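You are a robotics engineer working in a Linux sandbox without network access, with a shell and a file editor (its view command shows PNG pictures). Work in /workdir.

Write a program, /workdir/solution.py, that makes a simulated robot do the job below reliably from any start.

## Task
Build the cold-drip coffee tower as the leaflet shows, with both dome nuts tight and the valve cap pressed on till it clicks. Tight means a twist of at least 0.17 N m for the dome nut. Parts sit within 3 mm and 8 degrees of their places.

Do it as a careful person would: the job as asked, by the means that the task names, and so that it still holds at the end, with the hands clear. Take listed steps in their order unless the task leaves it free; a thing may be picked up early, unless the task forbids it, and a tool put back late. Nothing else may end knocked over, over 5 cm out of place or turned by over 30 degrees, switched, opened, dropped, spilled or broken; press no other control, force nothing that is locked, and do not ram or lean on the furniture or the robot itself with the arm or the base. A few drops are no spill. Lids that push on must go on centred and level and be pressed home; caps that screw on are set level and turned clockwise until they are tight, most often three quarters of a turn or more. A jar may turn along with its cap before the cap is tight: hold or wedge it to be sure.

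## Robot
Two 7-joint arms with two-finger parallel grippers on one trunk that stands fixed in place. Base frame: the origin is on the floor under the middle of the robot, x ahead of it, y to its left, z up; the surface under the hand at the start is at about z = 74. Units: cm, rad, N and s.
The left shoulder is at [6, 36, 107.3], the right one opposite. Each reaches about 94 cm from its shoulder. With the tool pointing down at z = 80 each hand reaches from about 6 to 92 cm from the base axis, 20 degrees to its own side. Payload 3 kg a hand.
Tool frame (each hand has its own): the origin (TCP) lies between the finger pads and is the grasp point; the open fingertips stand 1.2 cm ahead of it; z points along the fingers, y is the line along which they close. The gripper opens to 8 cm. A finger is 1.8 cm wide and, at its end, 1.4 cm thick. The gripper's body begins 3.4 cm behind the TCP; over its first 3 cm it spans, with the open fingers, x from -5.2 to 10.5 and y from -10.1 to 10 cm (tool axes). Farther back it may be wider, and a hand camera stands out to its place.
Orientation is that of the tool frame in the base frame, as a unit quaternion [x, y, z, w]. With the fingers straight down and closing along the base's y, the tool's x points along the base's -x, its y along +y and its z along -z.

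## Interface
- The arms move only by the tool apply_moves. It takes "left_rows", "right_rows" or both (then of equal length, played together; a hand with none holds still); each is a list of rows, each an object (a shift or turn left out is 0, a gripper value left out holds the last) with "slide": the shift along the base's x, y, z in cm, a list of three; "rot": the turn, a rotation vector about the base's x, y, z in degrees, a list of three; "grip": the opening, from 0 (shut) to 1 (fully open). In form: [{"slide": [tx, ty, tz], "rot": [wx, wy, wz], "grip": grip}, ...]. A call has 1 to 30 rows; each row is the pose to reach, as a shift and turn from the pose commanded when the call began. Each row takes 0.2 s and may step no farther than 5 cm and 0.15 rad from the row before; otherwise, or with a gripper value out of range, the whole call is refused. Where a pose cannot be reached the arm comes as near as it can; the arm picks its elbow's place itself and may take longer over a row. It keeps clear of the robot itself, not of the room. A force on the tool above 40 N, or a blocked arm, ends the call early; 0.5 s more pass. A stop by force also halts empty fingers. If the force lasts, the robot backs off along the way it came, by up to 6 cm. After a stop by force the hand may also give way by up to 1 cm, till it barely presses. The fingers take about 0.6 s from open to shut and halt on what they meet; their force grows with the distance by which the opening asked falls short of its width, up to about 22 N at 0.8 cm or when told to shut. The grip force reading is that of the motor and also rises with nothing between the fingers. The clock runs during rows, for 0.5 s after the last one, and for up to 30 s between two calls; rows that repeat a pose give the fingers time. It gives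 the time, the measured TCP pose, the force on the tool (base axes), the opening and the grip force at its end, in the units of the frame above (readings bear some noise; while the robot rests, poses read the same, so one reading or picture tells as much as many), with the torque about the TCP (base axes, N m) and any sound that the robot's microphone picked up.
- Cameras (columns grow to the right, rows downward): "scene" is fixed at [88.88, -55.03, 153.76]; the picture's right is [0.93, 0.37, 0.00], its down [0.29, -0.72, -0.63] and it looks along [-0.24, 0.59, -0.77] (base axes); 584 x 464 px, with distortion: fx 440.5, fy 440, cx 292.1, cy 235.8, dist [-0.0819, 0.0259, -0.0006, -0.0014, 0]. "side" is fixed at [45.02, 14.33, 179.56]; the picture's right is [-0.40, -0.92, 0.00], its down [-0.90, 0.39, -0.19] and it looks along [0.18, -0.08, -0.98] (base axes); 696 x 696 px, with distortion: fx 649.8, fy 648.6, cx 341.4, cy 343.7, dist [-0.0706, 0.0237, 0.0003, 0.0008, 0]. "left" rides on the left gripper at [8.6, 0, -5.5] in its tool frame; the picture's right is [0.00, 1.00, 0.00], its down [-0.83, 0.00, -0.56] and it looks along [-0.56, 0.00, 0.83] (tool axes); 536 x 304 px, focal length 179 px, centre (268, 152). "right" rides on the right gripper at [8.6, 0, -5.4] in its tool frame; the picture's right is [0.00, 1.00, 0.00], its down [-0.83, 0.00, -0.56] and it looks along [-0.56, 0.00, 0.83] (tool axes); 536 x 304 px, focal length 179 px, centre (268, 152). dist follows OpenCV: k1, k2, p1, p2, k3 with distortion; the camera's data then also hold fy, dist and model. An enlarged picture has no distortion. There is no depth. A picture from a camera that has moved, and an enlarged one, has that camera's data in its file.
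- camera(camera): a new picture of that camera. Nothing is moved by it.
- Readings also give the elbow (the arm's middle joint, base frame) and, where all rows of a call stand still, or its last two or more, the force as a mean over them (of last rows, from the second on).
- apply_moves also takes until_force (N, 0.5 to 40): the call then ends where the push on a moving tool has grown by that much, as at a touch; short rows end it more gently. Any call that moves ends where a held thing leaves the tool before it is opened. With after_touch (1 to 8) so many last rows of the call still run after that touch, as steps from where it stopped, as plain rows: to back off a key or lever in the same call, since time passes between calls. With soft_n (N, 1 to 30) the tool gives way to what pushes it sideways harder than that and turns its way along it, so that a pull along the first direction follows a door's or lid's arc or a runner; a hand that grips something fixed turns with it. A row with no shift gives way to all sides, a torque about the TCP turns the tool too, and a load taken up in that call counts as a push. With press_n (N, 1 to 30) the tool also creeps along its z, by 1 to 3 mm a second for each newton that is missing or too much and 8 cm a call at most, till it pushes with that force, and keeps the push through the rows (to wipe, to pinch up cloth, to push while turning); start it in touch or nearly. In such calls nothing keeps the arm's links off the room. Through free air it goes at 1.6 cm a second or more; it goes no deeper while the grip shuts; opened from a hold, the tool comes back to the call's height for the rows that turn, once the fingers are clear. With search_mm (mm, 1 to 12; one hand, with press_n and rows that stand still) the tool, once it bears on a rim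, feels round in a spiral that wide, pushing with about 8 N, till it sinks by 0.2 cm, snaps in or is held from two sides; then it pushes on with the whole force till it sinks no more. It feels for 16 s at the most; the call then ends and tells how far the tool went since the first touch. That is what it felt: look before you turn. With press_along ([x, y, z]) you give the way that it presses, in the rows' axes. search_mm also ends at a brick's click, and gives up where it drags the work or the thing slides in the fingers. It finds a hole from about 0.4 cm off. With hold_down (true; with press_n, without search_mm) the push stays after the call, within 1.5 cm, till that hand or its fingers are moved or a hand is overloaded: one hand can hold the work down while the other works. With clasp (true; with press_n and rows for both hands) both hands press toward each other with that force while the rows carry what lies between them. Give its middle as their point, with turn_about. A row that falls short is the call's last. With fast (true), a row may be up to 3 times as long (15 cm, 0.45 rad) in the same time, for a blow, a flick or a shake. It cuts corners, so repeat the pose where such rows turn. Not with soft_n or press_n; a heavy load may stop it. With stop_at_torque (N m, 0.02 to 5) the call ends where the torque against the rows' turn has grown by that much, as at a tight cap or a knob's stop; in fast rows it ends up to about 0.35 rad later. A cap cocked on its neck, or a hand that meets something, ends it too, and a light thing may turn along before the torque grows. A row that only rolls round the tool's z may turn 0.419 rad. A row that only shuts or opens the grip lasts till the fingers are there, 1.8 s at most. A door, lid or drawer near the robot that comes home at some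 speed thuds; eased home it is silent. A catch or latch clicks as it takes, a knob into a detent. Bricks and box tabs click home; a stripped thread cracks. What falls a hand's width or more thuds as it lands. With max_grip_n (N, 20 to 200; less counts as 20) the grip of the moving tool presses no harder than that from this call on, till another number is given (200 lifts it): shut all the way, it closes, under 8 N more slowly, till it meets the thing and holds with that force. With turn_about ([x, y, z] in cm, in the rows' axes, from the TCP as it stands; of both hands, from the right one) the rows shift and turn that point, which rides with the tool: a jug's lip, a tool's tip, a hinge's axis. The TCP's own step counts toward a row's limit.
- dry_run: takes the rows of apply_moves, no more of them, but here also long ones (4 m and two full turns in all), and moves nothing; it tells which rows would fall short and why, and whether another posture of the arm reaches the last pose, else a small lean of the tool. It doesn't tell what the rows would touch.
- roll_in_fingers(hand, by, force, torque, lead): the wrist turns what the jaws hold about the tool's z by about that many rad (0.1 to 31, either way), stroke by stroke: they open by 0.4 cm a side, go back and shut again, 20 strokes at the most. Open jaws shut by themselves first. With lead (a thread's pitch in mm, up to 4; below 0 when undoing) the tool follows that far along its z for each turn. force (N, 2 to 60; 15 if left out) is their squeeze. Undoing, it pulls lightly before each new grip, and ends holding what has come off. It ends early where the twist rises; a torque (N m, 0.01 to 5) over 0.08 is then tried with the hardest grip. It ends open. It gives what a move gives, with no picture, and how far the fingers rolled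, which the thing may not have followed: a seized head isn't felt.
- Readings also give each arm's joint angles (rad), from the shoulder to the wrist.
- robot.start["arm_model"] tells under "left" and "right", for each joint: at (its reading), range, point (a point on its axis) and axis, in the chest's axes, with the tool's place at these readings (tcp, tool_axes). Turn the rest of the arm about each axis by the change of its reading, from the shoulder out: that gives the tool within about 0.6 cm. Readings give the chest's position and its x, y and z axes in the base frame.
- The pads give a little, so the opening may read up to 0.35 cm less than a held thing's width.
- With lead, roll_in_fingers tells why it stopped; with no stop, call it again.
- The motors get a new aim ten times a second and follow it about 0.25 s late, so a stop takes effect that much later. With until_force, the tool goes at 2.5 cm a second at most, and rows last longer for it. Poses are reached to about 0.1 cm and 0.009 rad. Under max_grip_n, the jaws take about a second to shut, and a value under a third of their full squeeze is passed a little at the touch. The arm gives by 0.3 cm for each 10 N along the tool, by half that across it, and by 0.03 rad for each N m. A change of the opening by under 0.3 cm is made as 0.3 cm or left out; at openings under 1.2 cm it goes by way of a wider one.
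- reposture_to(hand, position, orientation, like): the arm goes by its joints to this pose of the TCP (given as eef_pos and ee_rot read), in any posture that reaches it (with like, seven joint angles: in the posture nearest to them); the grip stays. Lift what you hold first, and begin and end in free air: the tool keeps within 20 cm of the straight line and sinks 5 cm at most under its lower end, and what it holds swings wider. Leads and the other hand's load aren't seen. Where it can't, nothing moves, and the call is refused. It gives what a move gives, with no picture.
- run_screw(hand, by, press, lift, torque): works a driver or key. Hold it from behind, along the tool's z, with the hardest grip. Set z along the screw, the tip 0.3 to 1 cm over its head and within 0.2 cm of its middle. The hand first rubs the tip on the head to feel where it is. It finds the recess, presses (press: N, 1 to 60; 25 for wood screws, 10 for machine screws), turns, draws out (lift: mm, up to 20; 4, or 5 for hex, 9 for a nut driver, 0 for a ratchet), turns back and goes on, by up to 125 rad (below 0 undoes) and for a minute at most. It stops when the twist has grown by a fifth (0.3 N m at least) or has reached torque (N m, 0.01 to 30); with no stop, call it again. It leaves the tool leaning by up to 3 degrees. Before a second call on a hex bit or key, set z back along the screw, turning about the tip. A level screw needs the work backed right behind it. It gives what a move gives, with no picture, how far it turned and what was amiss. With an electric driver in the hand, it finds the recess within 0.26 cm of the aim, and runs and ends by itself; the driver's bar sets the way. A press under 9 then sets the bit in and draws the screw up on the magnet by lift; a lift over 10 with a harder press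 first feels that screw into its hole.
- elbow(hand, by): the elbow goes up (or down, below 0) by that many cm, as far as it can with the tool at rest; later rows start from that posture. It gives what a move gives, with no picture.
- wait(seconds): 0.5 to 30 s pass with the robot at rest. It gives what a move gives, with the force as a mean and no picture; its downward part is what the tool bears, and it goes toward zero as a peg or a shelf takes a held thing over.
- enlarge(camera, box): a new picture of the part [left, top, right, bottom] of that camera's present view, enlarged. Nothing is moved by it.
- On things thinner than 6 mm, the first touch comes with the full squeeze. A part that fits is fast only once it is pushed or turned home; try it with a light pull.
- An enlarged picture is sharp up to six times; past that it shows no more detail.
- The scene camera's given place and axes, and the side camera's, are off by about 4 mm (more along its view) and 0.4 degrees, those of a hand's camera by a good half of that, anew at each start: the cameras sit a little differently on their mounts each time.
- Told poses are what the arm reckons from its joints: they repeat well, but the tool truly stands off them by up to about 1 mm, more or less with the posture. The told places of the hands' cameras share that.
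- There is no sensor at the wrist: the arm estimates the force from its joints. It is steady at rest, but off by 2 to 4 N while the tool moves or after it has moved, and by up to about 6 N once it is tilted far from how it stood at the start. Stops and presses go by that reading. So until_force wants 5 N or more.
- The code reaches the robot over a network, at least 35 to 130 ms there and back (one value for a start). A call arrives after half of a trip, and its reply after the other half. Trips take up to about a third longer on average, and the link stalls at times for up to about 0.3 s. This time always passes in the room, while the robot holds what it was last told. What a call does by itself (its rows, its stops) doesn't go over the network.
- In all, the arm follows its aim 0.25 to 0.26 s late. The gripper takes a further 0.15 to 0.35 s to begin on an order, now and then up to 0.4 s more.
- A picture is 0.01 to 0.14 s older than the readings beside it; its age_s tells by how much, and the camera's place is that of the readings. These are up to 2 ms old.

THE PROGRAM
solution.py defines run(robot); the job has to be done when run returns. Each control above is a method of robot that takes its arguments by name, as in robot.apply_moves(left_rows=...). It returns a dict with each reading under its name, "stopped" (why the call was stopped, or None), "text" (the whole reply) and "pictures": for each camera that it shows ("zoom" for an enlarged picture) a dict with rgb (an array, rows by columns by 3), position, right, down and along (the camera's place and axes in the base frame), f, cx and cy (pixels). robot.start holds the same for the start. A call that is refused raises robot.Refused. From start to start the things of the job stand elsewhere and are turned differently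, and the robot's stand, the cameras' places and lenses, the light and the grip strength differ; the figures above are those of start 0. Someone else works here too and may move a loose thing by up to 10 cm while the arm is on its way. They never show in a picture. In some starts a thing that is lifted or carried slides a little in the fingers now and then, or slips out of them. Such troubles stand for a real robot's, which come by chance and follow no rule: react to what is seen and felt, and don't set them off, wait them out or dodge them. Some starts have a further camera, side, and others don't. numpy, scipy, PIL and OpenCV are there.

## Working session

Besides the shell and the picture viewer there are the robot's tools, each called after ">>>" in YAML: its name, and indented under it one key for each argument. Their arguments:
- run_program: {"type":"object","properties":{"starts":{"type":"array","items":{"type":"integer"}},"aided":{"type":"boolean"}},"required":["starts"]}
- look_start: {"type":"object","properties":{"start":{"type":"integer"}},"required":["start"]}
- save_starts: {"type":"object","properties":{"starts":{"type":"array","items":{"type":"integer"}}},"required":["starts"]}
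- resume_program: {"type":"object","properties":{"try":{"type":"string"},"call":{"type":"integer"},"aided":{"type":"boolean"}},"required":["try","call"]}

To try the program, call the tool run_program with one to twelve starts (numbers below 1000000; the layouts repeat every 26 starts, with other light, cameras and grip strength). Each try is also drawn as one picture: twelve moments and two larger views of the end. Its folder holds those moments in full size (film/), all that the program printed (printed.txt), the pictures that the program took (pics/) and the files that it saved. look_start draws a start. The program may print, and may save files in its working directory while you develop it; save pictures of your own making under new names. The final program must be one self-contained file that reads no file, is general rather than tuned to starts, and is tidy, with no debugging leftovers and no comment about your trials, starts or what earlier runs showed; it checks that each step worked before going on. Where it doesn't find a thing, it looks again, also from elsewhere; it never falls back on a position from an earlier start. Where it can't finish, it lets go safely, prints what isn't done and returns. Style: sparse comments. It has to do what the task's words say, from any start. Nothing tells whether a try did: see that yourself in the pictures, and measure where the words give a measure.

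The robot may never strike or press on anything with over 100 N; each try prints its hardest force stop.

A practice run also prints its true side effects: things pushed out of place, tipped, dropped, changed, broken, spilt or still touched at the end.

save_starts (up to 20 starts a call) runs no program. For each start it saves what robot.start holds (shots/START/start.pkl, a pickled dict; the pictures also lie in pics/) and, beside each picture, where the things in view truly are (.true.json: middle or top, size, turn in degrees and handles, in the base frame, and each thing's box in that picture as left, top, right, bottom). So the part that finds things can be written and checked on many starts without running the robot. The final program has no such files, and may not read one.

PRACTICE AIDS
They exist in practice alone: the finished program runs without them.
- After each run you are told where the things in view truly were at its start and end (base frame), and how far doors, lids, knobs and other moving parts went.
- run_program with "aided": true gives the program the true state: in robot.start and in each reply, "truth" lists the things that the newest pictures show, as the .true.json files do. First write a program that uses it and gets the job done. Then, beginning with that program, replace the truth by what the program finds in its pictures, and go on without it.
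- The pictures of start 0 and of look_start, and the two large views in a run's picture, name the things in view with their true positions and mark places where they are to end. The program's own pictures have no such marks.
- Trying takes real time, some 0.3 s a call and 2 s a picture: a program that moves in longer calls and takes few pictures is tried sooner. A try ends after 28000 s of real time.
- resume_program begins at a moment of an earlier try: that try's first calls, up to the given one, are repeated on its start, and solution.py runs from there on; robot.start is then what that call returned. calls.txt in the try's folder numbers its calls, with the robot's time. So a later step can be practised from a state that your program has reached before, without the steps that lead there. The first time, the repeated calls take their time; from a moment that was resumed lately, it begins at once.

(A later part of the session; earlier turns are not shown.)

```bash
cd /workdir; for s in 26 27 29 32 34 38 42 43 45; do echo == $s; grep "TROUBLE\|round moved\|thud\|apply_moves \[" runs/022_start$s/printed.txt | grep -v "snap\|if _L" | sed 's/_run_module_as_main>_run_code><module>>//; s/run>build>//' | cut -c1-250; done
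```

```text
== 26
[195 263s]    apply_moves ['the right tool went since the first touch: [-0.09, -0.09, -1.27]', 'stopped in row 2 (right hand): it sank and bears again, or is held from two sides; the commanded pose is now the measured one']
[195 263s]     round moved [-0.03 -0.11 -1.28] F [1.4, 1.6, 2.8]
[307 388s] TROUBLE ('the sieve is no longer where it was',) do_step>set_on>pick>grasp
== 27
== 29
[175 255s]    apply_moves ['the right tool went since the first touch: [0.02, 0.01, -0.17]']
[175 255s]     round moved [ 0.   -0.02 -1.35] F [0.5, -1.1, 8.2]
[231 317s]    apply_moves ['heard: thud', 'stopped in row 7 (right hand): the held thing left the tool; the commanded pose is now the measured one']
[231 317s] TROUBLE ('stopped in row 7 (right hand): the held thing left the tool; the commanded pose is now the measured one',) do_step>set_on>insert>travel>move>play
[424 524s]    apply_moves ['stopped in row 6 (right hand): the held thing left the tool; the commanded pose is now the measured one']
[424 524s] TROUBLE ('stopped in row 6 (right hand): the held thing left the tool; the commanded pose is now the measured one',) do_step>set_on>insert>travel>move>play
[508 599s] TROUBLE ('no upper post is found',) do_step>plan
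[558 628s] TROUBLE ('no upper post is found',) do_step>plan
[608 662s] TROUBLE ('no upper post is found',) do_step>plan
== 32
== 34
[184 249s]    apply_moves ['the right tool went since the first touch: [-0.05, 0.06, -1.23]', 'stopped in row 2 (right hand): it sank and bears again, or is held from two sides; the commanded pose is now the measured one']
[184 249s]     round moved [-0.06  0.01 -1.24] F [1.1, -0.1, 1.2]
[385 517s]    apply_moves ['the right tool went since the first touch: [-0.04, -0.08, -0.09]']
[385 517s]     round moved [-0.05 -0.07 -1.51] F [0.6, -0.5, 6.8]
[445 598s]    apply_moves ['heard: thud', 'stopped in row 8 (right hand): the held thing left the tool; the commanded pose is now the measured one']
[445 598s] TROUBLE ('stopped in row 8 (right hand): the held thing left the tool; the commanded pose is now the measured one',) do_step>set_on>insert>travel>move>play
[517 664s] TROUBLE ('the hand met something on its way to the shelf',) do_step>set_on>pick>grasp
[587 730s] TROUBLE ('the hand met something on its way to the shelf',) do_step>set_on>pick>grasp
[588 731s]    apply_moves ['stops so far: 1, the hardest at 40 N', 'stopped in row 1 (right hand): the force on the tool passed its limit at 40 N (the readings are from after the stop); the commanded pose is now the measured one']
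[589 733s]    apply_moves ['stops so far: 1, the hardest at 40 N']
[590 736s]    apply_moves ['stops so far: 1, the hardest at 40 N']
[591 738s]    apply_moves ['stops so far: 1, the hardest at 40 N']
[592 741s]    apply_moves ['stops so far: 1, the hardest at 40 N']
[593 743s]    apply_moves ['stops so far: 1, the hardest at 40 N']
[594 744s]    apply_moves ['stops so far: 1, the hardest at 40 N']
[595 749s]    apply_moves ['stops so far: 1, the hardest at 40 N']
[606 752s]    apply_moves ['stops so far: 1, the hardest at 40 N']
[617 755s]    apply_moves ['stops so far: 1, the hardest at 40 N']
[628 759s]    apply_moves ['stops so far: 1, the hardest at 40 N']
[639 764s]    apply_moves ['stops so far: 1, the hardest at 40 N']
[640 765s]    apply_moves ['stops so far: 1, the hardest at 40 N']
[642 768s]    apply_moves ['stops so far: 1, the hardest at 40 N']
[644 781s]    apply_moves ['stops so far: 1, the hardest at 40 N']
[645 782s]    apply_moves ['stops so far: 1, the hardest at 40 N']
[646 784s]    apply_moves ['stops so far: 1, the hardest at 40 N']
[647 785s]    apply_moves ['stops so far: 1, the hardest at 40 N']
[651 790s]    apply_moves ['stops so far: 1, the hardest at 40 N']
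[652 792s]    apply_moves ['stops so far: 1, the hardest at 40 N']
[655 793s]    apply_moves ['stops so far: 1, the hardest at 40 N']
[656 795s]    apply_moves ['stops so far: 1, the hardest at 40 N']
[657 796s]    apply_moves ['stops so far: 1, the hardest at 40 N']
[658 797s]    apply_moves ['stops so far: 1, the hardest at 40 N']
[659 798s]    apply_moves ['stops so far: 1, the hardest at 40 N']
[660 799s]    apply_moves ['stops so far: 1, the hardest at 40 N']
[661 801s]    apply_moves ['stops so far: 1, the hardest at 40 N']
[664 804s]    apply_moves ['stops so far: 1, the hardest at 40 N']
[665 808s]    apply_moves ['stops so far: 1, the hardest at 40 N']
[669 810s]    apply_moves ['stops so far: 1, the hardest at 40 N']
[672 812s]    apply_moves ['stops so far: 1, the hardest at 40 N']
[673 812s]    apply_moves ['stops so far: 1, the hardest at 40 N']
[674 813s]    apply_moves ['stops so far: 1, the hardest at 40 N']
[675 817s]    apply_moves ['stops so far: 1, the hardest at 40 N', "stopped in row 14 (left hand): the force on the tool changed by as much as was asked; the commanded pose now lies on the row's line, as far along as the tool go"]
[676 818s]    apply_moves ['stops so far: 1, the hardest at 40 N']
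[677 819s]    apply_moves ['stops so far: 1, the hardest at 40 N']
[680 822s]    apply_moves ['stops so far: 1, the hardest at 40 N']
[681 823s]    apply_moves ['stops so far: 1, the hardest at 40 N']
[682 825s]    apply_moves ['stops so far: 1, the hardest at 40 N']
[683 826s]    apply_moves ['stops so far: 1, the hardest at 40 N']
[684 827s]    apply_moves ['stops so far: 1, the hardest at 40 N']
[685 836s]    apply_moves ['stops so far: 1, the hardest at 40 N']
[688 837s]    apply_moves ['stops so far: 1, the hardest at 40 N']
[689 840s]    apply_moves ['stops so far: 1, the hardest at 40 N']
[690 840s]    apply_moves ['stops so far: 1, the hardest at 40 N']
[691 841s]    apply_moves ['stops so far: 1, the hardest at 40 N']
[692 842s]    apply_moves ['stops so far: 1, the hardest at 40 N']
[693 843s]    apply_moves ['stops so far: 1, the hardest at 40 N']
[694 844s]    apply_moves ['stops so far: 1, the hardest at 40 N']
[697 848s]    apply_moves ['stops so far: 1, the hardest at 40 N']
[698 852s]    apply_moves ['stops so far: 1, the hardest at 40 N']
[701 854s]    apply_moves ['stops so far: 1, the hardest at 40 N']
[702 854s]    apply_moves ['stops so far: 1, the hardest at 40 N']
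[703 855s]    apply_moves ['stops so far: 1, the hardest at 40 N']
[704 858s]    apply_moves ['stops so far: 1, the hardest at 40 N']
[705 859s]    apply_moves ['stops so far: 1, the hardest at 40 N']
[706 860s]    apply_moves ['stops so far: 1, the hardest at 40 N']
[707 864s]    apply_moves ['stops so far: 1, the hardest at 40 N']
[711 865s]    apply_moves ['stops so far: 1, the hardest at 40 N']
[714 866s]    apply_moves ['stops so far: 1, the hardest at 40 N']
[715 868s]    apply_moves ['stops so far: 1, the hardest at 40 N', "stopped in row 6 (right hand): the force on the tool changed by as much as was asked; the commanded pose now lies on the row's line, as far along as the tool go"]
[716 872s]    apply_moves ['stops so far: 1, the hardest at 40 N']
[717 874s]    apply_moves ['stops so far: 1, the hardest at 40 N']
[718 880s]    apply_moves ['stops so far: 1, the hardest at 40 N']
[719 881s]    apply_moves ['stops so far: 1, the hardest at 40 N']
[720 887s]    apply_moves ['stops so far: 1, the hardest at 40 N']
[721 888s]    apply_moves ['stops so far: 1, the hardest at 40 N']
[722 893s]    apply_moves ['stops so far: 1, the hardest at 40 N']
[723 894s]    apply_moves ['stops so far: 1, the hardest at 40 N']
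[724 900s]    apply_moves ['stops so far: 1, the hardest at 40 N']
[725 901s]    apply_moves ['stops so far: 1, the hardest at 40 N']
[726 907s]    apply_moves ['stops so far: 1, the hardest at 40 N']
[727 908s]    apply_moves ['stops so far: 1, the hardest at 40 N']
[728 913s]    apply_moves ['stops so far: 1, the hardest at 40 N']
[729 914s]    apply_moves ['stops so far: 1, the hardest at 40 N']
[730 920s]    apply_moves ['stops so far: 1, the hardest at 40 N']
[731 921s]    apply_moves ['stops so far: 1, the hardest at 40 N']
[732 926s]    apply_moves ['stops so far: 1, the hardest at 40 N']
[733 927s]    apply_moves ['stops so far: 1, the hardest at 40 N']
[734 932s]    apply_moves ['stops so far: 1, the hardest at 40 N']
[735 934s]    apply_moves ['stops so far: 1, the hardest at 40 N']
[736 939s]    apply_moves ['stops so far: 1, the hardest at 40 N']
[737 940s]    apply_moves ['stops so far: 1, the hardest at 40 N']
[738 945s]    apply_moves ['stops so far: 1, the hardest at 40 N']
[739 947s]    apply_moves ['stops so far: 1, the hardest at 40 N']
[740 952s]    apply_moves ['stops so far: 1, the hardest at 40 N', 'stopped in row 14 (right hand): the torque grew by the amount asked; the commanded pose is now the measured one']
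[741 953s]    apply_moves ['stops so far: 1, the hardest at 40 N']
[742 956s]    apply_moves ['stops so far: 1, the hardest at 40 N']
[743 957s]    apply_moves ['stops so far: 1, the hardest at 40 N']
[744 963s]    apply_moves ['stops so far: 1, the hardest at 40 N']
[745 964s]    apply_moves ['stops so far: 1, the hardest at 40 N']
[746 969s]    apply_moves ['stops so far: 1, the hardest at 40 N']
[747 970s]    apply_moves ['stops so far: 1, the hardest at 40 N']
[748 976s]    apply_moves ['stops so far: 1, the hardest at 40 N']
[749 977s]    apply_moves ['stops so far: 1, the hardest at 40 N']
[750 982s]    apply_moves ['stops so far: 1, the hardest at 40 N']
[751 984s]    apply_moves ['stops so far: 1, the hardest at 40 N']
[752 992s]    apply_moves ['stops so far: 1, the hardest at 40 N']
[753 993s]    apply_moves ['stops so far: 1, the hardest at 40 N']
[754 998s]    apply_moves ['stops so far: 1, the hardest at 40 N']
[755 999s]    apply_moves ['stops so far: 1, the hardest at 40 N']
[756 1004s]    apply_moves ['stops so far: 1, the hardest at 40 N']
[757 1006s]    apply_moves ['stops so far: 1, the hardest at 40 N']
[758 1012s]    apply_moves ['stops so far: 1, the hardest at 40 N']
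[759 1013s]    apply_moves ['stops so far: 1, the hardest at 40 N']
[760 1018s]    apply_moves ['stops so far: 1, the hardest at 40 N']
[761 1020s]    apply_moves ['stops so far: 1, the hardest at 40 N']
[762 1025s]    apply_moves ['stops so far: 1, the hardest at 40 N']
[763 1026s]    apply_moves ['stops so far: 1, the hardest at 40 N']
[764 1031s]    apply_moves ['stops so far: 1, the hardest at 40 N']
[765 1032s]    apply_moves ['stops so far: 1, the hardest at 40 N']
[766 1038s]    apply_moves ['stops so far: 1, the hardest at 40 N']
[767 1039s]    apply_moves ['stops so far: 1, the hardest at 40 N']
[768 1044s]    apply_moves ['stops so far: 1, the hardest at 40 N']
[769 1046s]    apply_moves ['stops so far: 1, the hardest at 40 N']
[770 1051s]    apply_moves ['stops so far: 1, the hardest at 40 N']
[771 1052s]    apply_moves ['stops so far: 1, the hardest at 40 N']
[772 1053s]    apply_moves ['stops so far: 1, the hardest at 40 N', 'stopped in row 3 (right hand): the torque grew by the amount asked; the commanded pose is now the measured one']
[773 1054s]    apply_moves ['stops so far: 1, the hardest at 40 N']
[774 1055s]    apply_moves ['stops so far: 1, the hardest at 40 N']
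[775 1056s]    apply_moves ['stops so far: 1, the hardest at 40 N']
[776 1057s]    apply_moves ['stops so far: 1, the hardest at 40 N', 'stopped in row 3 (right hand): the torque grew by the amount asked; the commanded pose is now the measured one']
[777 1058s]    apply_moves ['stops so far: 1, the hardest at 40 N']
[778 1059s]    apply_moves ['stops so far: 1, the hardest at 40 N']
[779 1060s]    apply_moves ['stops so far: 1, the hardest at 40 N']
[780 1061s]    apply_moves ['stops so far: 1, the hardest at 40 N', 'stopped in row 2 (right hand): the torque grew by the amount asked; the commanded pose is now the measured one']
[781 1062s]    apply_moves ['stops so far: 1, the hardest at 40 N']
[782 1063s]    apply_moves ['stops so far: 1, the hardest at 40 N']
[783 1064s]    apply_moves ['stops so far: 1, the hardest at 40 N']
[784 1067s]    apply_moves ['stops so far: 1, the hardest at 40 N']
[785 1068s]    apply_moves ['stops so far: 1, the hardest at 40 N']
[786 1070s]    apply_moves ['stops so far: 1, the hardest at 40 N']
[787 1071s]    apply_moves ['stops so far: 1, the hardest at 40 N']
[788 1073s]    apply_moves ['stops so far: 1, the hardest at 40 N']
[789 1077s]    apply_moves ['stops so far: 1, the hardest at 40 N']
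[792 1080s]    apply_moves ['stops so far: 1, the hardest at 40 N']
[793 1092s]    apply_moves ['stops so far: 1, the hardest at 40 N']
[794 1093s]    apply_moves ['stops so far: 1, the hardest at 40 N']
[795 1094s]    apply_moves ['stops so far: 1, the hardest at 40 N']
[796 1096s]    apply_moves ['stops so far: 1, the hardest at 40 N']
[799 1097s]    apply_moves ['stops so far: 1, the hardest at 40 N']
[800 1098s]    apply_moves ['stops so far: 1, the hardest at 40 N']
[801 1098s]    apply_moves ['stops so far: 1, the hardest at 40 N']
[802 1101s]    apply_moves ['stops so far: 1, the hardest at 40 N']
[803 1102s]    apply_moves ['stops so far: 1, the hardest at 40 N']
[804 1102s]    apply_moves ['stops so far: 1, the hardest at 40 N']
[805 1103s]    apply_moves ['stops so far: 1, the hardest at 40 N']
[806 1104s]    apply_moves ['stops so far: 1, the hardest at 40 N']
[806 1104s] TROUBLE ('the nut is not in the fingers',) do_step>screw_on>pick>grasp
[807 1105s]    apply_moves ['stops so far: 1, the hardest at 40 N']
[808 1107s]    apply_moves ['stops so far: 1, the hardest at 40 N']
[809 1109s]    apply_moves ['stops so far: 1, the hardest at 40 N']
[810 1111s]    apply_moves ['stops so far: 1, the hardest at 40 N']
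[811 1112s]    apply_moves ['stops so far: 1, the hardest at 40 N']
[812 1114s]    apply_moves ['stops so far: 1, the hardest at 40 N']
[813 1115s]    apply_moves ['stops so far: 1, the hardest at 40 N']
[814 1119s]    apply_moves ['stops so far: 1, the hardest at 40 N']
[825 1123s]    apply_moves ['stops so far: 1, the hardest at 40 N']
[836 1126s]    apply_moves ['stops so far: 1, the hardest at 40 N']
[847 1130s]    apply_moves ['stops so far: 1, the hardest at 40 N']
[858 1135s]    apply_moves ['stops so far: 1, the hardest at 40 N']
[859 1136s]    apply_moves ['stops so far: 1, the hardest at 40 N']
[861 1139s]    apply_moves ['stops so far: 1, the hardest at 40 N']
[863 1158s]    apply_moves ['stops so far: 1, the hardest at 40 N']
[866 1159s]    apply_moves ['stops so far: 1, the hardest at 40 N']
[867 1160s]    apply_moves ['stops so far: 1, the hardest at 40 N']
[868 1161s]    apply_moves ['stops so far: 1, the hardest at 40 N']
[869 1163s]    apply_moves ['stops so far: 1, the hardest at 40 N']
[870 1164s]    apply_moves ['stops so far: 1, the hardest at 40 N']
[871 1165s]    apply_moves ['stops so far: 1, the hardest at 40 N']
[872 1166s]    apply_moves ['stops so far: 1, the hardest at 40 N']
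[873 1167s]    apply_moves ['stops so far: 1, the hardest at 40 N']
[874 1168s]    apply_moves ['stops so far: 1, the hardest at 40 N']
[877 1172s]    apply_moves ['stops so far: 1, the hardest at 40 N']
< truncated lines 201-232 >
...'stops so far: 1, the hardest at 40 N']
[916 1246s]    apply_moves ['stops so far: 1, the hardest at 40 N']
[917 1250s]    apply_moves ['stops so far: 1, the hardest at 40 N']
[918 1251s]    apply_moves ['stops so far: 1, the hardest at 40 N']
[919 1256s]    apply_moves ['stops so far: 1, the hardest at 40 N']
[920 1257s]    apply_moves ['stops so far: 1, the hardest at 40 N']
[921 1262s]    apply_moves ['stops so far: 1, the hardest at 40 N']
[922 1263s]    apply_moves ['stops so far: 1, the hardest at 40 N']
[923 1267s]    apply_moves ['stops so far: 1, the hardest at 40 N']
[924 1268s]    apply_moves ['stops so far: 1, the hardest at 40 N']
[925 1273s]    apply_moves ['stops so far: 1, the hardest at 40 N']
[926 1274s]    apply_moves ['stops so far: 1, the hardest at 40 N']
[927 1279s]    apply_moves ['stops so far: 1, the hardest at 40 N']
[928 1280s]    apply_moves ['stops so far: 1, the hardest at 40 N']
[929 1284s]    apply_moves ['stops so far: 1, the hardest at 40 N']
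[930 1285s]    apply_moves ['stops so far: 1, the hardest at 40 N']
[931 1290s]    apply_moves ['stops so far: 1, the hardest at 40 N']
[932 1291s]    apply_moves ['stops so far: 1, the hardest at 40 N']
[933 1296s]    apply_moves ['stops so far: 1, the hardest at 40 N']
[934 1297s]    apply_moves ['stops so far: 1, the hardest at 40 N']
[935 1301s]    apply_moves ['stops so far: 1, the hardest at 40 N']
[936 1302s]    apply_moves ['stops so far: 1, the hardest at 40 N']
[937 1307s]    apply_moves ['stops so far: 1, the hardest at 40 N']
[938 1308s]    apply_moves ['stops so far: 1, the hardest at 40 N']
[939 1313s]    apply_moves ['stops so far: 1, the hardest at 40 N']
[940 1314s]    apply_moves ['stops so far: 1, the hardest at 40 N']
[941 1319s]    apply_moves ['stops so far: 1, the hardest at 40 N']
[942 1320s]    apply_moves ['stops so far: 1, the hardest at 40 N']
[943 1325s]    apply_moves ['stops so far: 1, the hardest at 40 N']
[944 1326s]    apply_moves ['stops so far: 1, the hardest at 40 N']
[945 1331s]    apply_moves ['stops so far: 1, the hardest at 40 N']
[946 1332s]    apply_moves ['stops so far: 1, the hardest at 40 N']
[947 1337s]    apply_moves ['stops so far: 1, the hardest at 40 N']
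[948 1338s]    apply_moves ['stops so far: 1, the hardest at 40 N']
[949 1343s]    apply_moves ['stops so far: 1, the hardest at 40 N']
[950 1344s]    apply_moves ['stops so far: 1, the hardest at 40 N']
[951 1349s]    apply_moves ['stops so far: 1, the hardest at 40 N']
[952 1350s]    apply_moves ['stops so far: 1, the hardest at 40 N']
[953 1354s]    apply_moves ['stops so far: 1, the hardest at 40 N']
[954 1356s]    apply_moves ['stops so far: 1, the hardest at 40 N']
[955 1360s]    apply_moves ['stops so far: 1, the hardest at 40 N']
[956 1361s]    apply_moves ['stops so far: 1, the hardest at 40 N']
[957 1366s]    apply_moves ['stops so far: 1, the hardest at 40 N']
[958 1367s]    apply_moves ['stops so far: 1, the hardest at 40 N']
[959 1372s]    apply_moves ['stops so far: 1, the hardest at 40 N']
[960 1374s]    apply_moves ['stops so far: 1, the hardest at 40 N']
[961 1378s]    apply_moves ['stops so far: 1, the hardest at 40 N']
[962 1379s]    apply_moves ['stops so far: 1, the hardest at 40 N']
[963 1384s]    apply_moves ['stops so far: 1, the hardest at 40 N']
[964 1385s]    apply_moves ['stops so far: 1, the hardest at 40 N']
[965 1390s]    apply_moves ['stops so far: 1, the hardest at 40 N']
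[966 1391s]    apply_moves ['stops so far: 1, the hardest at 40 N']
[967 1392s]    apply_moves ['stops so far: 1, the hardest at 40 N', 'stopped in row 3 (right hand): the torque grew by the amount asked; the commanded pose is now the measured one']
[968 1393s]    apply_moves ['stops so far: 1, the hardest at 40 N']
[969 1394s]    apply_moves ['stops so far: 1, the hardest at 40 N']
[970 1396s]    apply_moves ['stops so far: 1, the hardest at 40 N']
[971 1397s]    apply_moves ['stops so far: 1, the hardest at 40 N', 'stopped in row 2 (right hand): the torque grew by the amount asked; the commanded pose is now the measured one']
[972 1398s]    apply_moves ['stops so far: 1, the hardest at 40 N']
[973 1398s]    apply_moves ['stops so far: 1, the hardest at 40 N']
[974 1400s]    apply_moves ['stops so far: 1, the hardest at 40 N']
[975 1400s]    apply_moves ['stops so far: 1, the hardest at 40 N', 'stopped in row 2 (right hand): the torque grew by the amount asked; the commanded pose is now the measured one']
[976 1402s]    apply_moves ['stops so far: 1, the hardest at 40 N']
[977 1402s]    apply_moves ['stops so far: 1, the hardest at 40 N']
[978 1404s]    apply_moves ['stops so far: 1, the hardest at 40 N']
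[979 1407s]    apply_moves ['stops so far: 1, the hardest at 40 N']
[980 1409s]    apply_moves ['stops so far: 1, the hardest at 40 N']
[981 1410s]    apply_moves ['stops so far: 1, the hardest at 40 N']
[982 1417s]    apply_moves ['stops so far: 1, the hardest at 40 N']
[983 1418s]    apply_moves ['stops so far: 1, the hardest at 40 N']
[984 1420s]    apply_moves ['stops so far: 1, the hardest at 40 N']
[988 1421s]    apply_moves ['stops so far: 1, the hardest at 40 N']
[989 1422s]    apply_moves ['stops so far: 1, the hardest at 40 N']
[990 1423s]    apply_moves ['stops so far: 1, the hardest at 40 N']
[991 1426s]    apply_moves ['stops so far: 1, the hardest at 40 N']
[992 1427s]    apply_moves ['stops so far: 1, the hardest at 40 N']
[993 1427s]    apply_moves ['stops so far: 1, the hardest at 40 N']
[994 1428s]    apply_moves ['stops so far: 1, the hardest at 40 N']
[995 1429s]    apply_moves ['stops so far: 1, the hardest at 40 N']
[996 1431s]    apply_moves ['stops so far: 1, the hardest at 40 N']
[997 1433s]    apply_moves ['stops so far: 1, the hardest at 40 N']
[998 1434s]    apply_moves ['stops so far: 1, the hardest at 40 N']
[999 1436s]    apply_moves ['stops so far: 1, the hardest at 40 N']
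[1000 1440s]    apply_moves ['stops so far: 1, the hardest at 40 N']
[1003 1443s]    apply_moves ['stops so far: 1, the hardest at 40 N']
[1004 1445s]    apply_moves ['stops so far: 1, the hardest at 40 N']
[1005 1448s]    apply_moves ['stops so far: 1, the hardest at 40 N']
[1006 1450s]    apply_moves ['stops so far: 1, the hardest at 40 N']
[1007 1454s]    apply_moves ['stops so far: 1, the hardest at 40 N']
[1010 1456s]    apply_moves ['stops so far: 1, the hardest at 40 N']
[1011 1456s]    apply_moves ['stops so far: 1, the hardest at 40 N']
[1012 1457s]    apply_moves ['stops so far: 1, the hardest at 40 N']
[1013 1460s]    apply_moves ['stops so far: 1, the hardest at 40 N']
[1014 1460s]    apply_moves ['stops so far: 1, the hardest at 40 N']
[1015 1462s]    apply_moves ['stops so far: 1, the hardest at 40 N']
[1016 1464s]    apply_moves ['stops so far: 1, the hardest at 40 N']
[1019 1466s]    apply_moves ['stops so far: 1, the hardest at 40 N']
[1020 1468s]    apply_moves ['stops so far: 1, the hardest at 40 N']
[1023 1470s]    apply_moves ['stops so far: 1, the hardest at 40 N']
[1026 1471s]    apply_moves ['stops so far: 1, the hardest at 40 N']
[1027 1472s]    apply_moves ['stops so far: 1, the hardest at 40 N']
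[1028 1472s]    apply_moves ['stops so far: 1, the hardest at 40 N']
[1029 1476s]    apply_moves ['stops so far: 1, the hardest at 40 N', "stopped in row 13 (left hand): the force on the tool changed by as much as was asked; the commanded pose now lies on the row's line, as far along as the tool go"]
[1030 1477s]    apply_moves ['stops so far: 1, the hardest at 40 N']
[1031 1479s]    apply_moves ['stops so far: 1, the hardest at 40 N']
[1034 1484s]    apply_moves ['stops so far: 1, the hardest at 40 N']
[1036 1489s]    apply_moves ['stops so far: 1, the hardest at 40 N']
[1039 1490s]    apply_moves ['stops so far: 1, the hardest at 40 N']
[1040 1491s]    apply_moves ['stops so far: 1, the hardest at 40 N']
[1041 1492s]    apply_moves ['stops so far: 1, the hardest at 40 N']
[1042 1494s]    apply_moves ['stops so far: 1, the hardest at 40 N']
[1043 1495s]    apply_moves ['stops so far: 1, the hardest at 40 N']
[1044 1496s]    apply_moves ['stops so far: 1, the hardest at 40 N']
[1045 1496s]    apply_moves ['stops so far: 1, the hardest at 40 N']
[1046 1498s]    apply_moves ['stops so far: 1, the hardest at 40 N']
[1047 1499s]    apply_moves ['stops so far: 1, the hardest at 40 N']
[1050 1503s]    apply_moves ['stops so far: 1, the hardest at 40 N']
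[1051 1505s]    apply_moves ['stops so far: 1, the hardest at 40 N']
[1055 1506s]    apply_moves ['stops so far: 1, the hardest at 40 N']
[1058 1507s]    apply_moves ['stops so far: 1, the hardest at 40 N']
[1059 1508s]    apply_moves ['stops so far: 1, the hardest at 40 N']
[1060 1515s]    apply_moves ['stops so far: 1, the hardest at 40 N']
[1061 1516s]    apply_moves ['stops so far: 1, the hardest at 40 N', "stopped in row 3 (right hand): the force on the tool changed by as much as was asked; the commanded pose now lies on the row's line, as far along as the tool go"]
[1062 1517s]    apply_moves ['stops so far: 1, the hardest at 40 N']
[1063 1519s]    apply_moves ['stops so far: 1, the hardest at 40 N']
[1066 1523s]    apply_moves ['stops so far: 1, the hardest at 40 N']
[1068 1526s]    apply_moves ['stops so far: 1, the hardest at 40 N']
[1069 1528s]    apply_moves ['stops so far: 1, the hardest at 40 N']
[1070 1530s]    apply_moves ['stops so far: 1, the hardest at 40 N']
[1071 1531s]    apply_moves ['stops so far: 1, the hardest at 40 N']
[1074 1532s]    apply_moves ['stops so far: 1, the hardest at 40 N']
[1075 1533s]    apply_moves ['stops so far: 1, the hardest at 40 N']
[1076 1534s]    apply_moves ['stops so far: 1, the hardest at 40 N']
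[1077 1536s]    apply_moves ['stops so far: 1, the hardest at 40 N']
[1078 1537s]    apply_moves ['stops so far: 1, the hardest at 40 N']
[1079 1538s]    apply_moves ['stops so far: 1, the hardest at 40 N']
[1080 1538s]    apply_moves ['stops so far: 1, the hardest at 40 N']
[1081 1540s]    apply_moves ['stops so far: 1, the hardest at 40 N']
[1082 1542s]    apply_moves ['stops so far: 1, the hardest at 40 N']
[1085 1546s]    apply_moves ['stops so far: 1, the hardest at 40 N']
[1086 1547s]    apply_moves ['stops so far: 1, the hardest at 40 N']
[1090 1549s]    apply_moves ['stops so far: 1, the hardest at 40 N']
[1093 1550s]    apply_moves ['stops so far: 1, the hardest at 40 N']
[1094 1551s]    apply_moves ['stops so far: 1, the hardest at 40 N']
[1095 1552s]    apply_moves ['stops so far: 1, the hardest at 40 N']
[1096 1553s]    apply_moves ['stops so far: 1, the hardest at 40 N']
[1099 1555s]    apply_moves ['stops so far: 1, the hardest at 40 N']
[1100 1555s]    apply_moves ['stops so far: 1, the hardest at 40 N']
[1101 1556s]    apply_moves ['stops so far: 1, the hardest at 40 N']
[1102 1559s]    apply_moves ['stops so far: 1, the hardest at 40 N', "stopped in row 10 (right hand): the force on the tool changed by as much as was asked; the commanded pose now lies on the row's line, as far along as the tool g"]
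[1103 1560s]    apply_moves ['stops so far: 1, the hardest at 40 N']
[1104 1561s]    apply_moves ['stops so far: 1, the hardest at 40 N']
[1107 1562s]    apply_moves ['stops so far: 1, the hardest at 40 N']
[1108 1564s]    apply_moves ['stops so far: 1, the hardest at 40 N']
[1109 1566s]    apply_moves ['stops so far: 1, the hardest at 40 N']
[1110 1568s]    apply_moves ['stops so far: 1, the hardest at 40 N']
[1111 1570s]    apply_moves ['stops so far: 1, the hardest at 40 N']
[1113 1574s]    apply_moves ['stops so far: 1, the hardest at 40 N']
[1116 1575s]    apply_moves ['stops so far: 1, the hardest at 40 N']
[1117 1576s]    apply_moves ['stops so far: 1, the hardest at 40 N']
[1118 1576s]    apply_moves ['stops so far: 1, the hardest at 40 N']
[1119 1579s]    apply_moves ['stops so far: 1, the hardest at 40 N']
[1120 1580s]    apply_moves ['stops so far: 1, the hardest at 40 N']
[1121 1581s]    apply_moves ['stops so far: 1, the hardest at 40 N']
[1122 1582s]    apply_moves ['stops so far: 1, the hardest at 40 N']
[1123 1583s]    apply_moves ['stops so far: 1, the hardest at 40 N']
[1124 1584s]    apply_moves ['stops so far: 1, the hardest at 40 N']
[1127 1588s]    apply_moves ['stops so far: 1, the hardest at 40 N']
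[1128 1590s]    apply_moves ['stops so far: 1, the hardest at 40 N']
[1132 1591s]    apply_moves ['stops so far: 1, the hardest at 40 N']
[1135 1592s]    apply_moves ['stops so far: 1, the hardest at 40 N']
[1136 1595s]    apply_moves ['stops so far: 1, the hardest at 40 N', "stopped in row 8 (right hand): the force on the tool changed by as much as was asked; the commanded pose now lies on the row's line, as far along as the tool go"]
[1138 1598s]    apply_moves ['stops so far: 1, the hardest at 40 N']
[1139 1599s]    apply_moves ['stops so far: 1, the hardest at 40 N']
[1142 1603s]    apply_moves ['stops so far: 1, the hardest at 40 N']
== 38
[251 322s]    apply_moves ['the right tool went since the first touch: [-0.14, 0.01, -1.23]', 'stopped in row 2 (right hand): it sank and bears again, or is held from two sides; the commanded pose is now the measured one']
[251 322s]     round moved [-0.14  0.02 -1.21] F [-1.9, 0.2, -1.0]
[462 550s] TROUBLE ('the hand met something on its way to the shelf',) do_step>set_on>pick>grasp
[525 600s] TROUBLE ('the hand met something on its way to the shelf',) do_step>set_on>pick>grasp
== 42
[446 574s] TROUBLE ('no way is found to bring the shelf to its place',) do_step
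[496 603s] TROUBLE ('no way is found to bring the shelf to its place',) do_step
[546 636s] TROUBLE ('no way is found to bring the shelf to its place',) do_step
[596 670s] TROUBLE ('no way is found to bring the shelf to its place',) do_step
[646 703s] TROUBLE ('no way is found to bring the shelf to its place',) do_step
== 43
[205 269s]    apply_moves ['the right tool went since the first touch: [-0.05, 0.0, -1.29]', 'stopped in row 2 (right hand): it sank and bears again, or is held from two sides; the commanded pose is now the measured one']
[205 269s]     round moved [-0.07  0.01 -1.3 ] F [-1.8, 0.3, -1.6]
[240 305s]    apply_moves ['the right tool went since the first touch: [0.04, -0.05, -1.24]', 'stopped in row 2 (right hand): it sank and bears again, or is held from two sides; the commanded pose is now the measured one']
[240 305s]     round moved [ 0.03 -0.03 -1.27] F [-1.6, -0.7, 1.5]
== 45
[161 225s]    apply_moves ['heard: thud']
[291 374s]    apply_moves ['the right tool went since the first touch: [-0.04, -0.22, -0.27]']
[291 374s]     round moved [-0.01 -0.26 -1.5 ] F [0.6, 1.5, 7.6]
[885 1304s] TROUBLE ('no way is found to bring the cap to its place',) do_step
[935 1331s] TROUBLE ('no way is found to bring the cap to its place',) do_step
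[985 1358s] TROUBLE ('no cap is found',) do_step>plan
[1035 1386s] TROUBLE ('no way is found to bring the cap to its place',) do_step
[1085 1413s] TROUBLE ('no way is found to bring the cap to its place',) do_step
```

```bash
cd /workdir && ls && ls dev runs | head -100 && wc -l dev/p*.py
```

```text
dev
pics
runs
shots
solution.py
start0
v
dev:
all.sh
all4.sh
base0.py
dbg.py
e1.py
e10.py
e11.py
e2.py
e3.py
e4.py
e5.py
e6.py
e7.py
e8.py
e9.py
ed.py
found0.pkl
found1.pkl
found10.pkl
found11.pkl
found12.pkl
found13.pkl
found14.pkl
found15.pkl
found16.pkl
found17.pkl
found18.pkl
found19.pkl
found2.pkl
found3.pkl
found4.pkl
found5.pkl
found6.pkl
found7.pkl
found8.pkl
found9.pkl
grid.py
hooks.py
lg.sh
lib.py
mk.py
mont.py
mounts.pkl
p1_geom.py
p2_parts.py
p3_view.py
p4_find.py
p5_arm.py
p6_plan.py
p7_rig.py
p8_world.py
p9_build.py
t1.py
t10.py
t2.py
t3.py
t4.py
t5.py
t6.py
t7.py
t8.py
t9.py
tmp.py

runs:
002_start0
003_start0
004_start0
005_start3
006_start0
007_start2
008_start1
008_start10
008_start15
008_start16
008_start3
008_start6
009_start2
010_start2
011_start2
012_start2
013_start2
014_start2
015_start2
016_start0
016_start2
016_start4
016_start5
016_start7
016_start8
016_start9
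017_start11
017_start12
017_start13
017_start14
017_start17
017_start18
017_start19
018_start0
  151 dev/p1_geom.py
  146 dev/p2_parts.py
  228 dev/p3_view.py
  162 dev/p4_find.py
  214 dev/p5_arm.py
  141 dev/p6_plan.py
  112 dev/p7_rig.py
  164 dev/p8_world.py
  379 dev/p9_build.py
 1697 total
```

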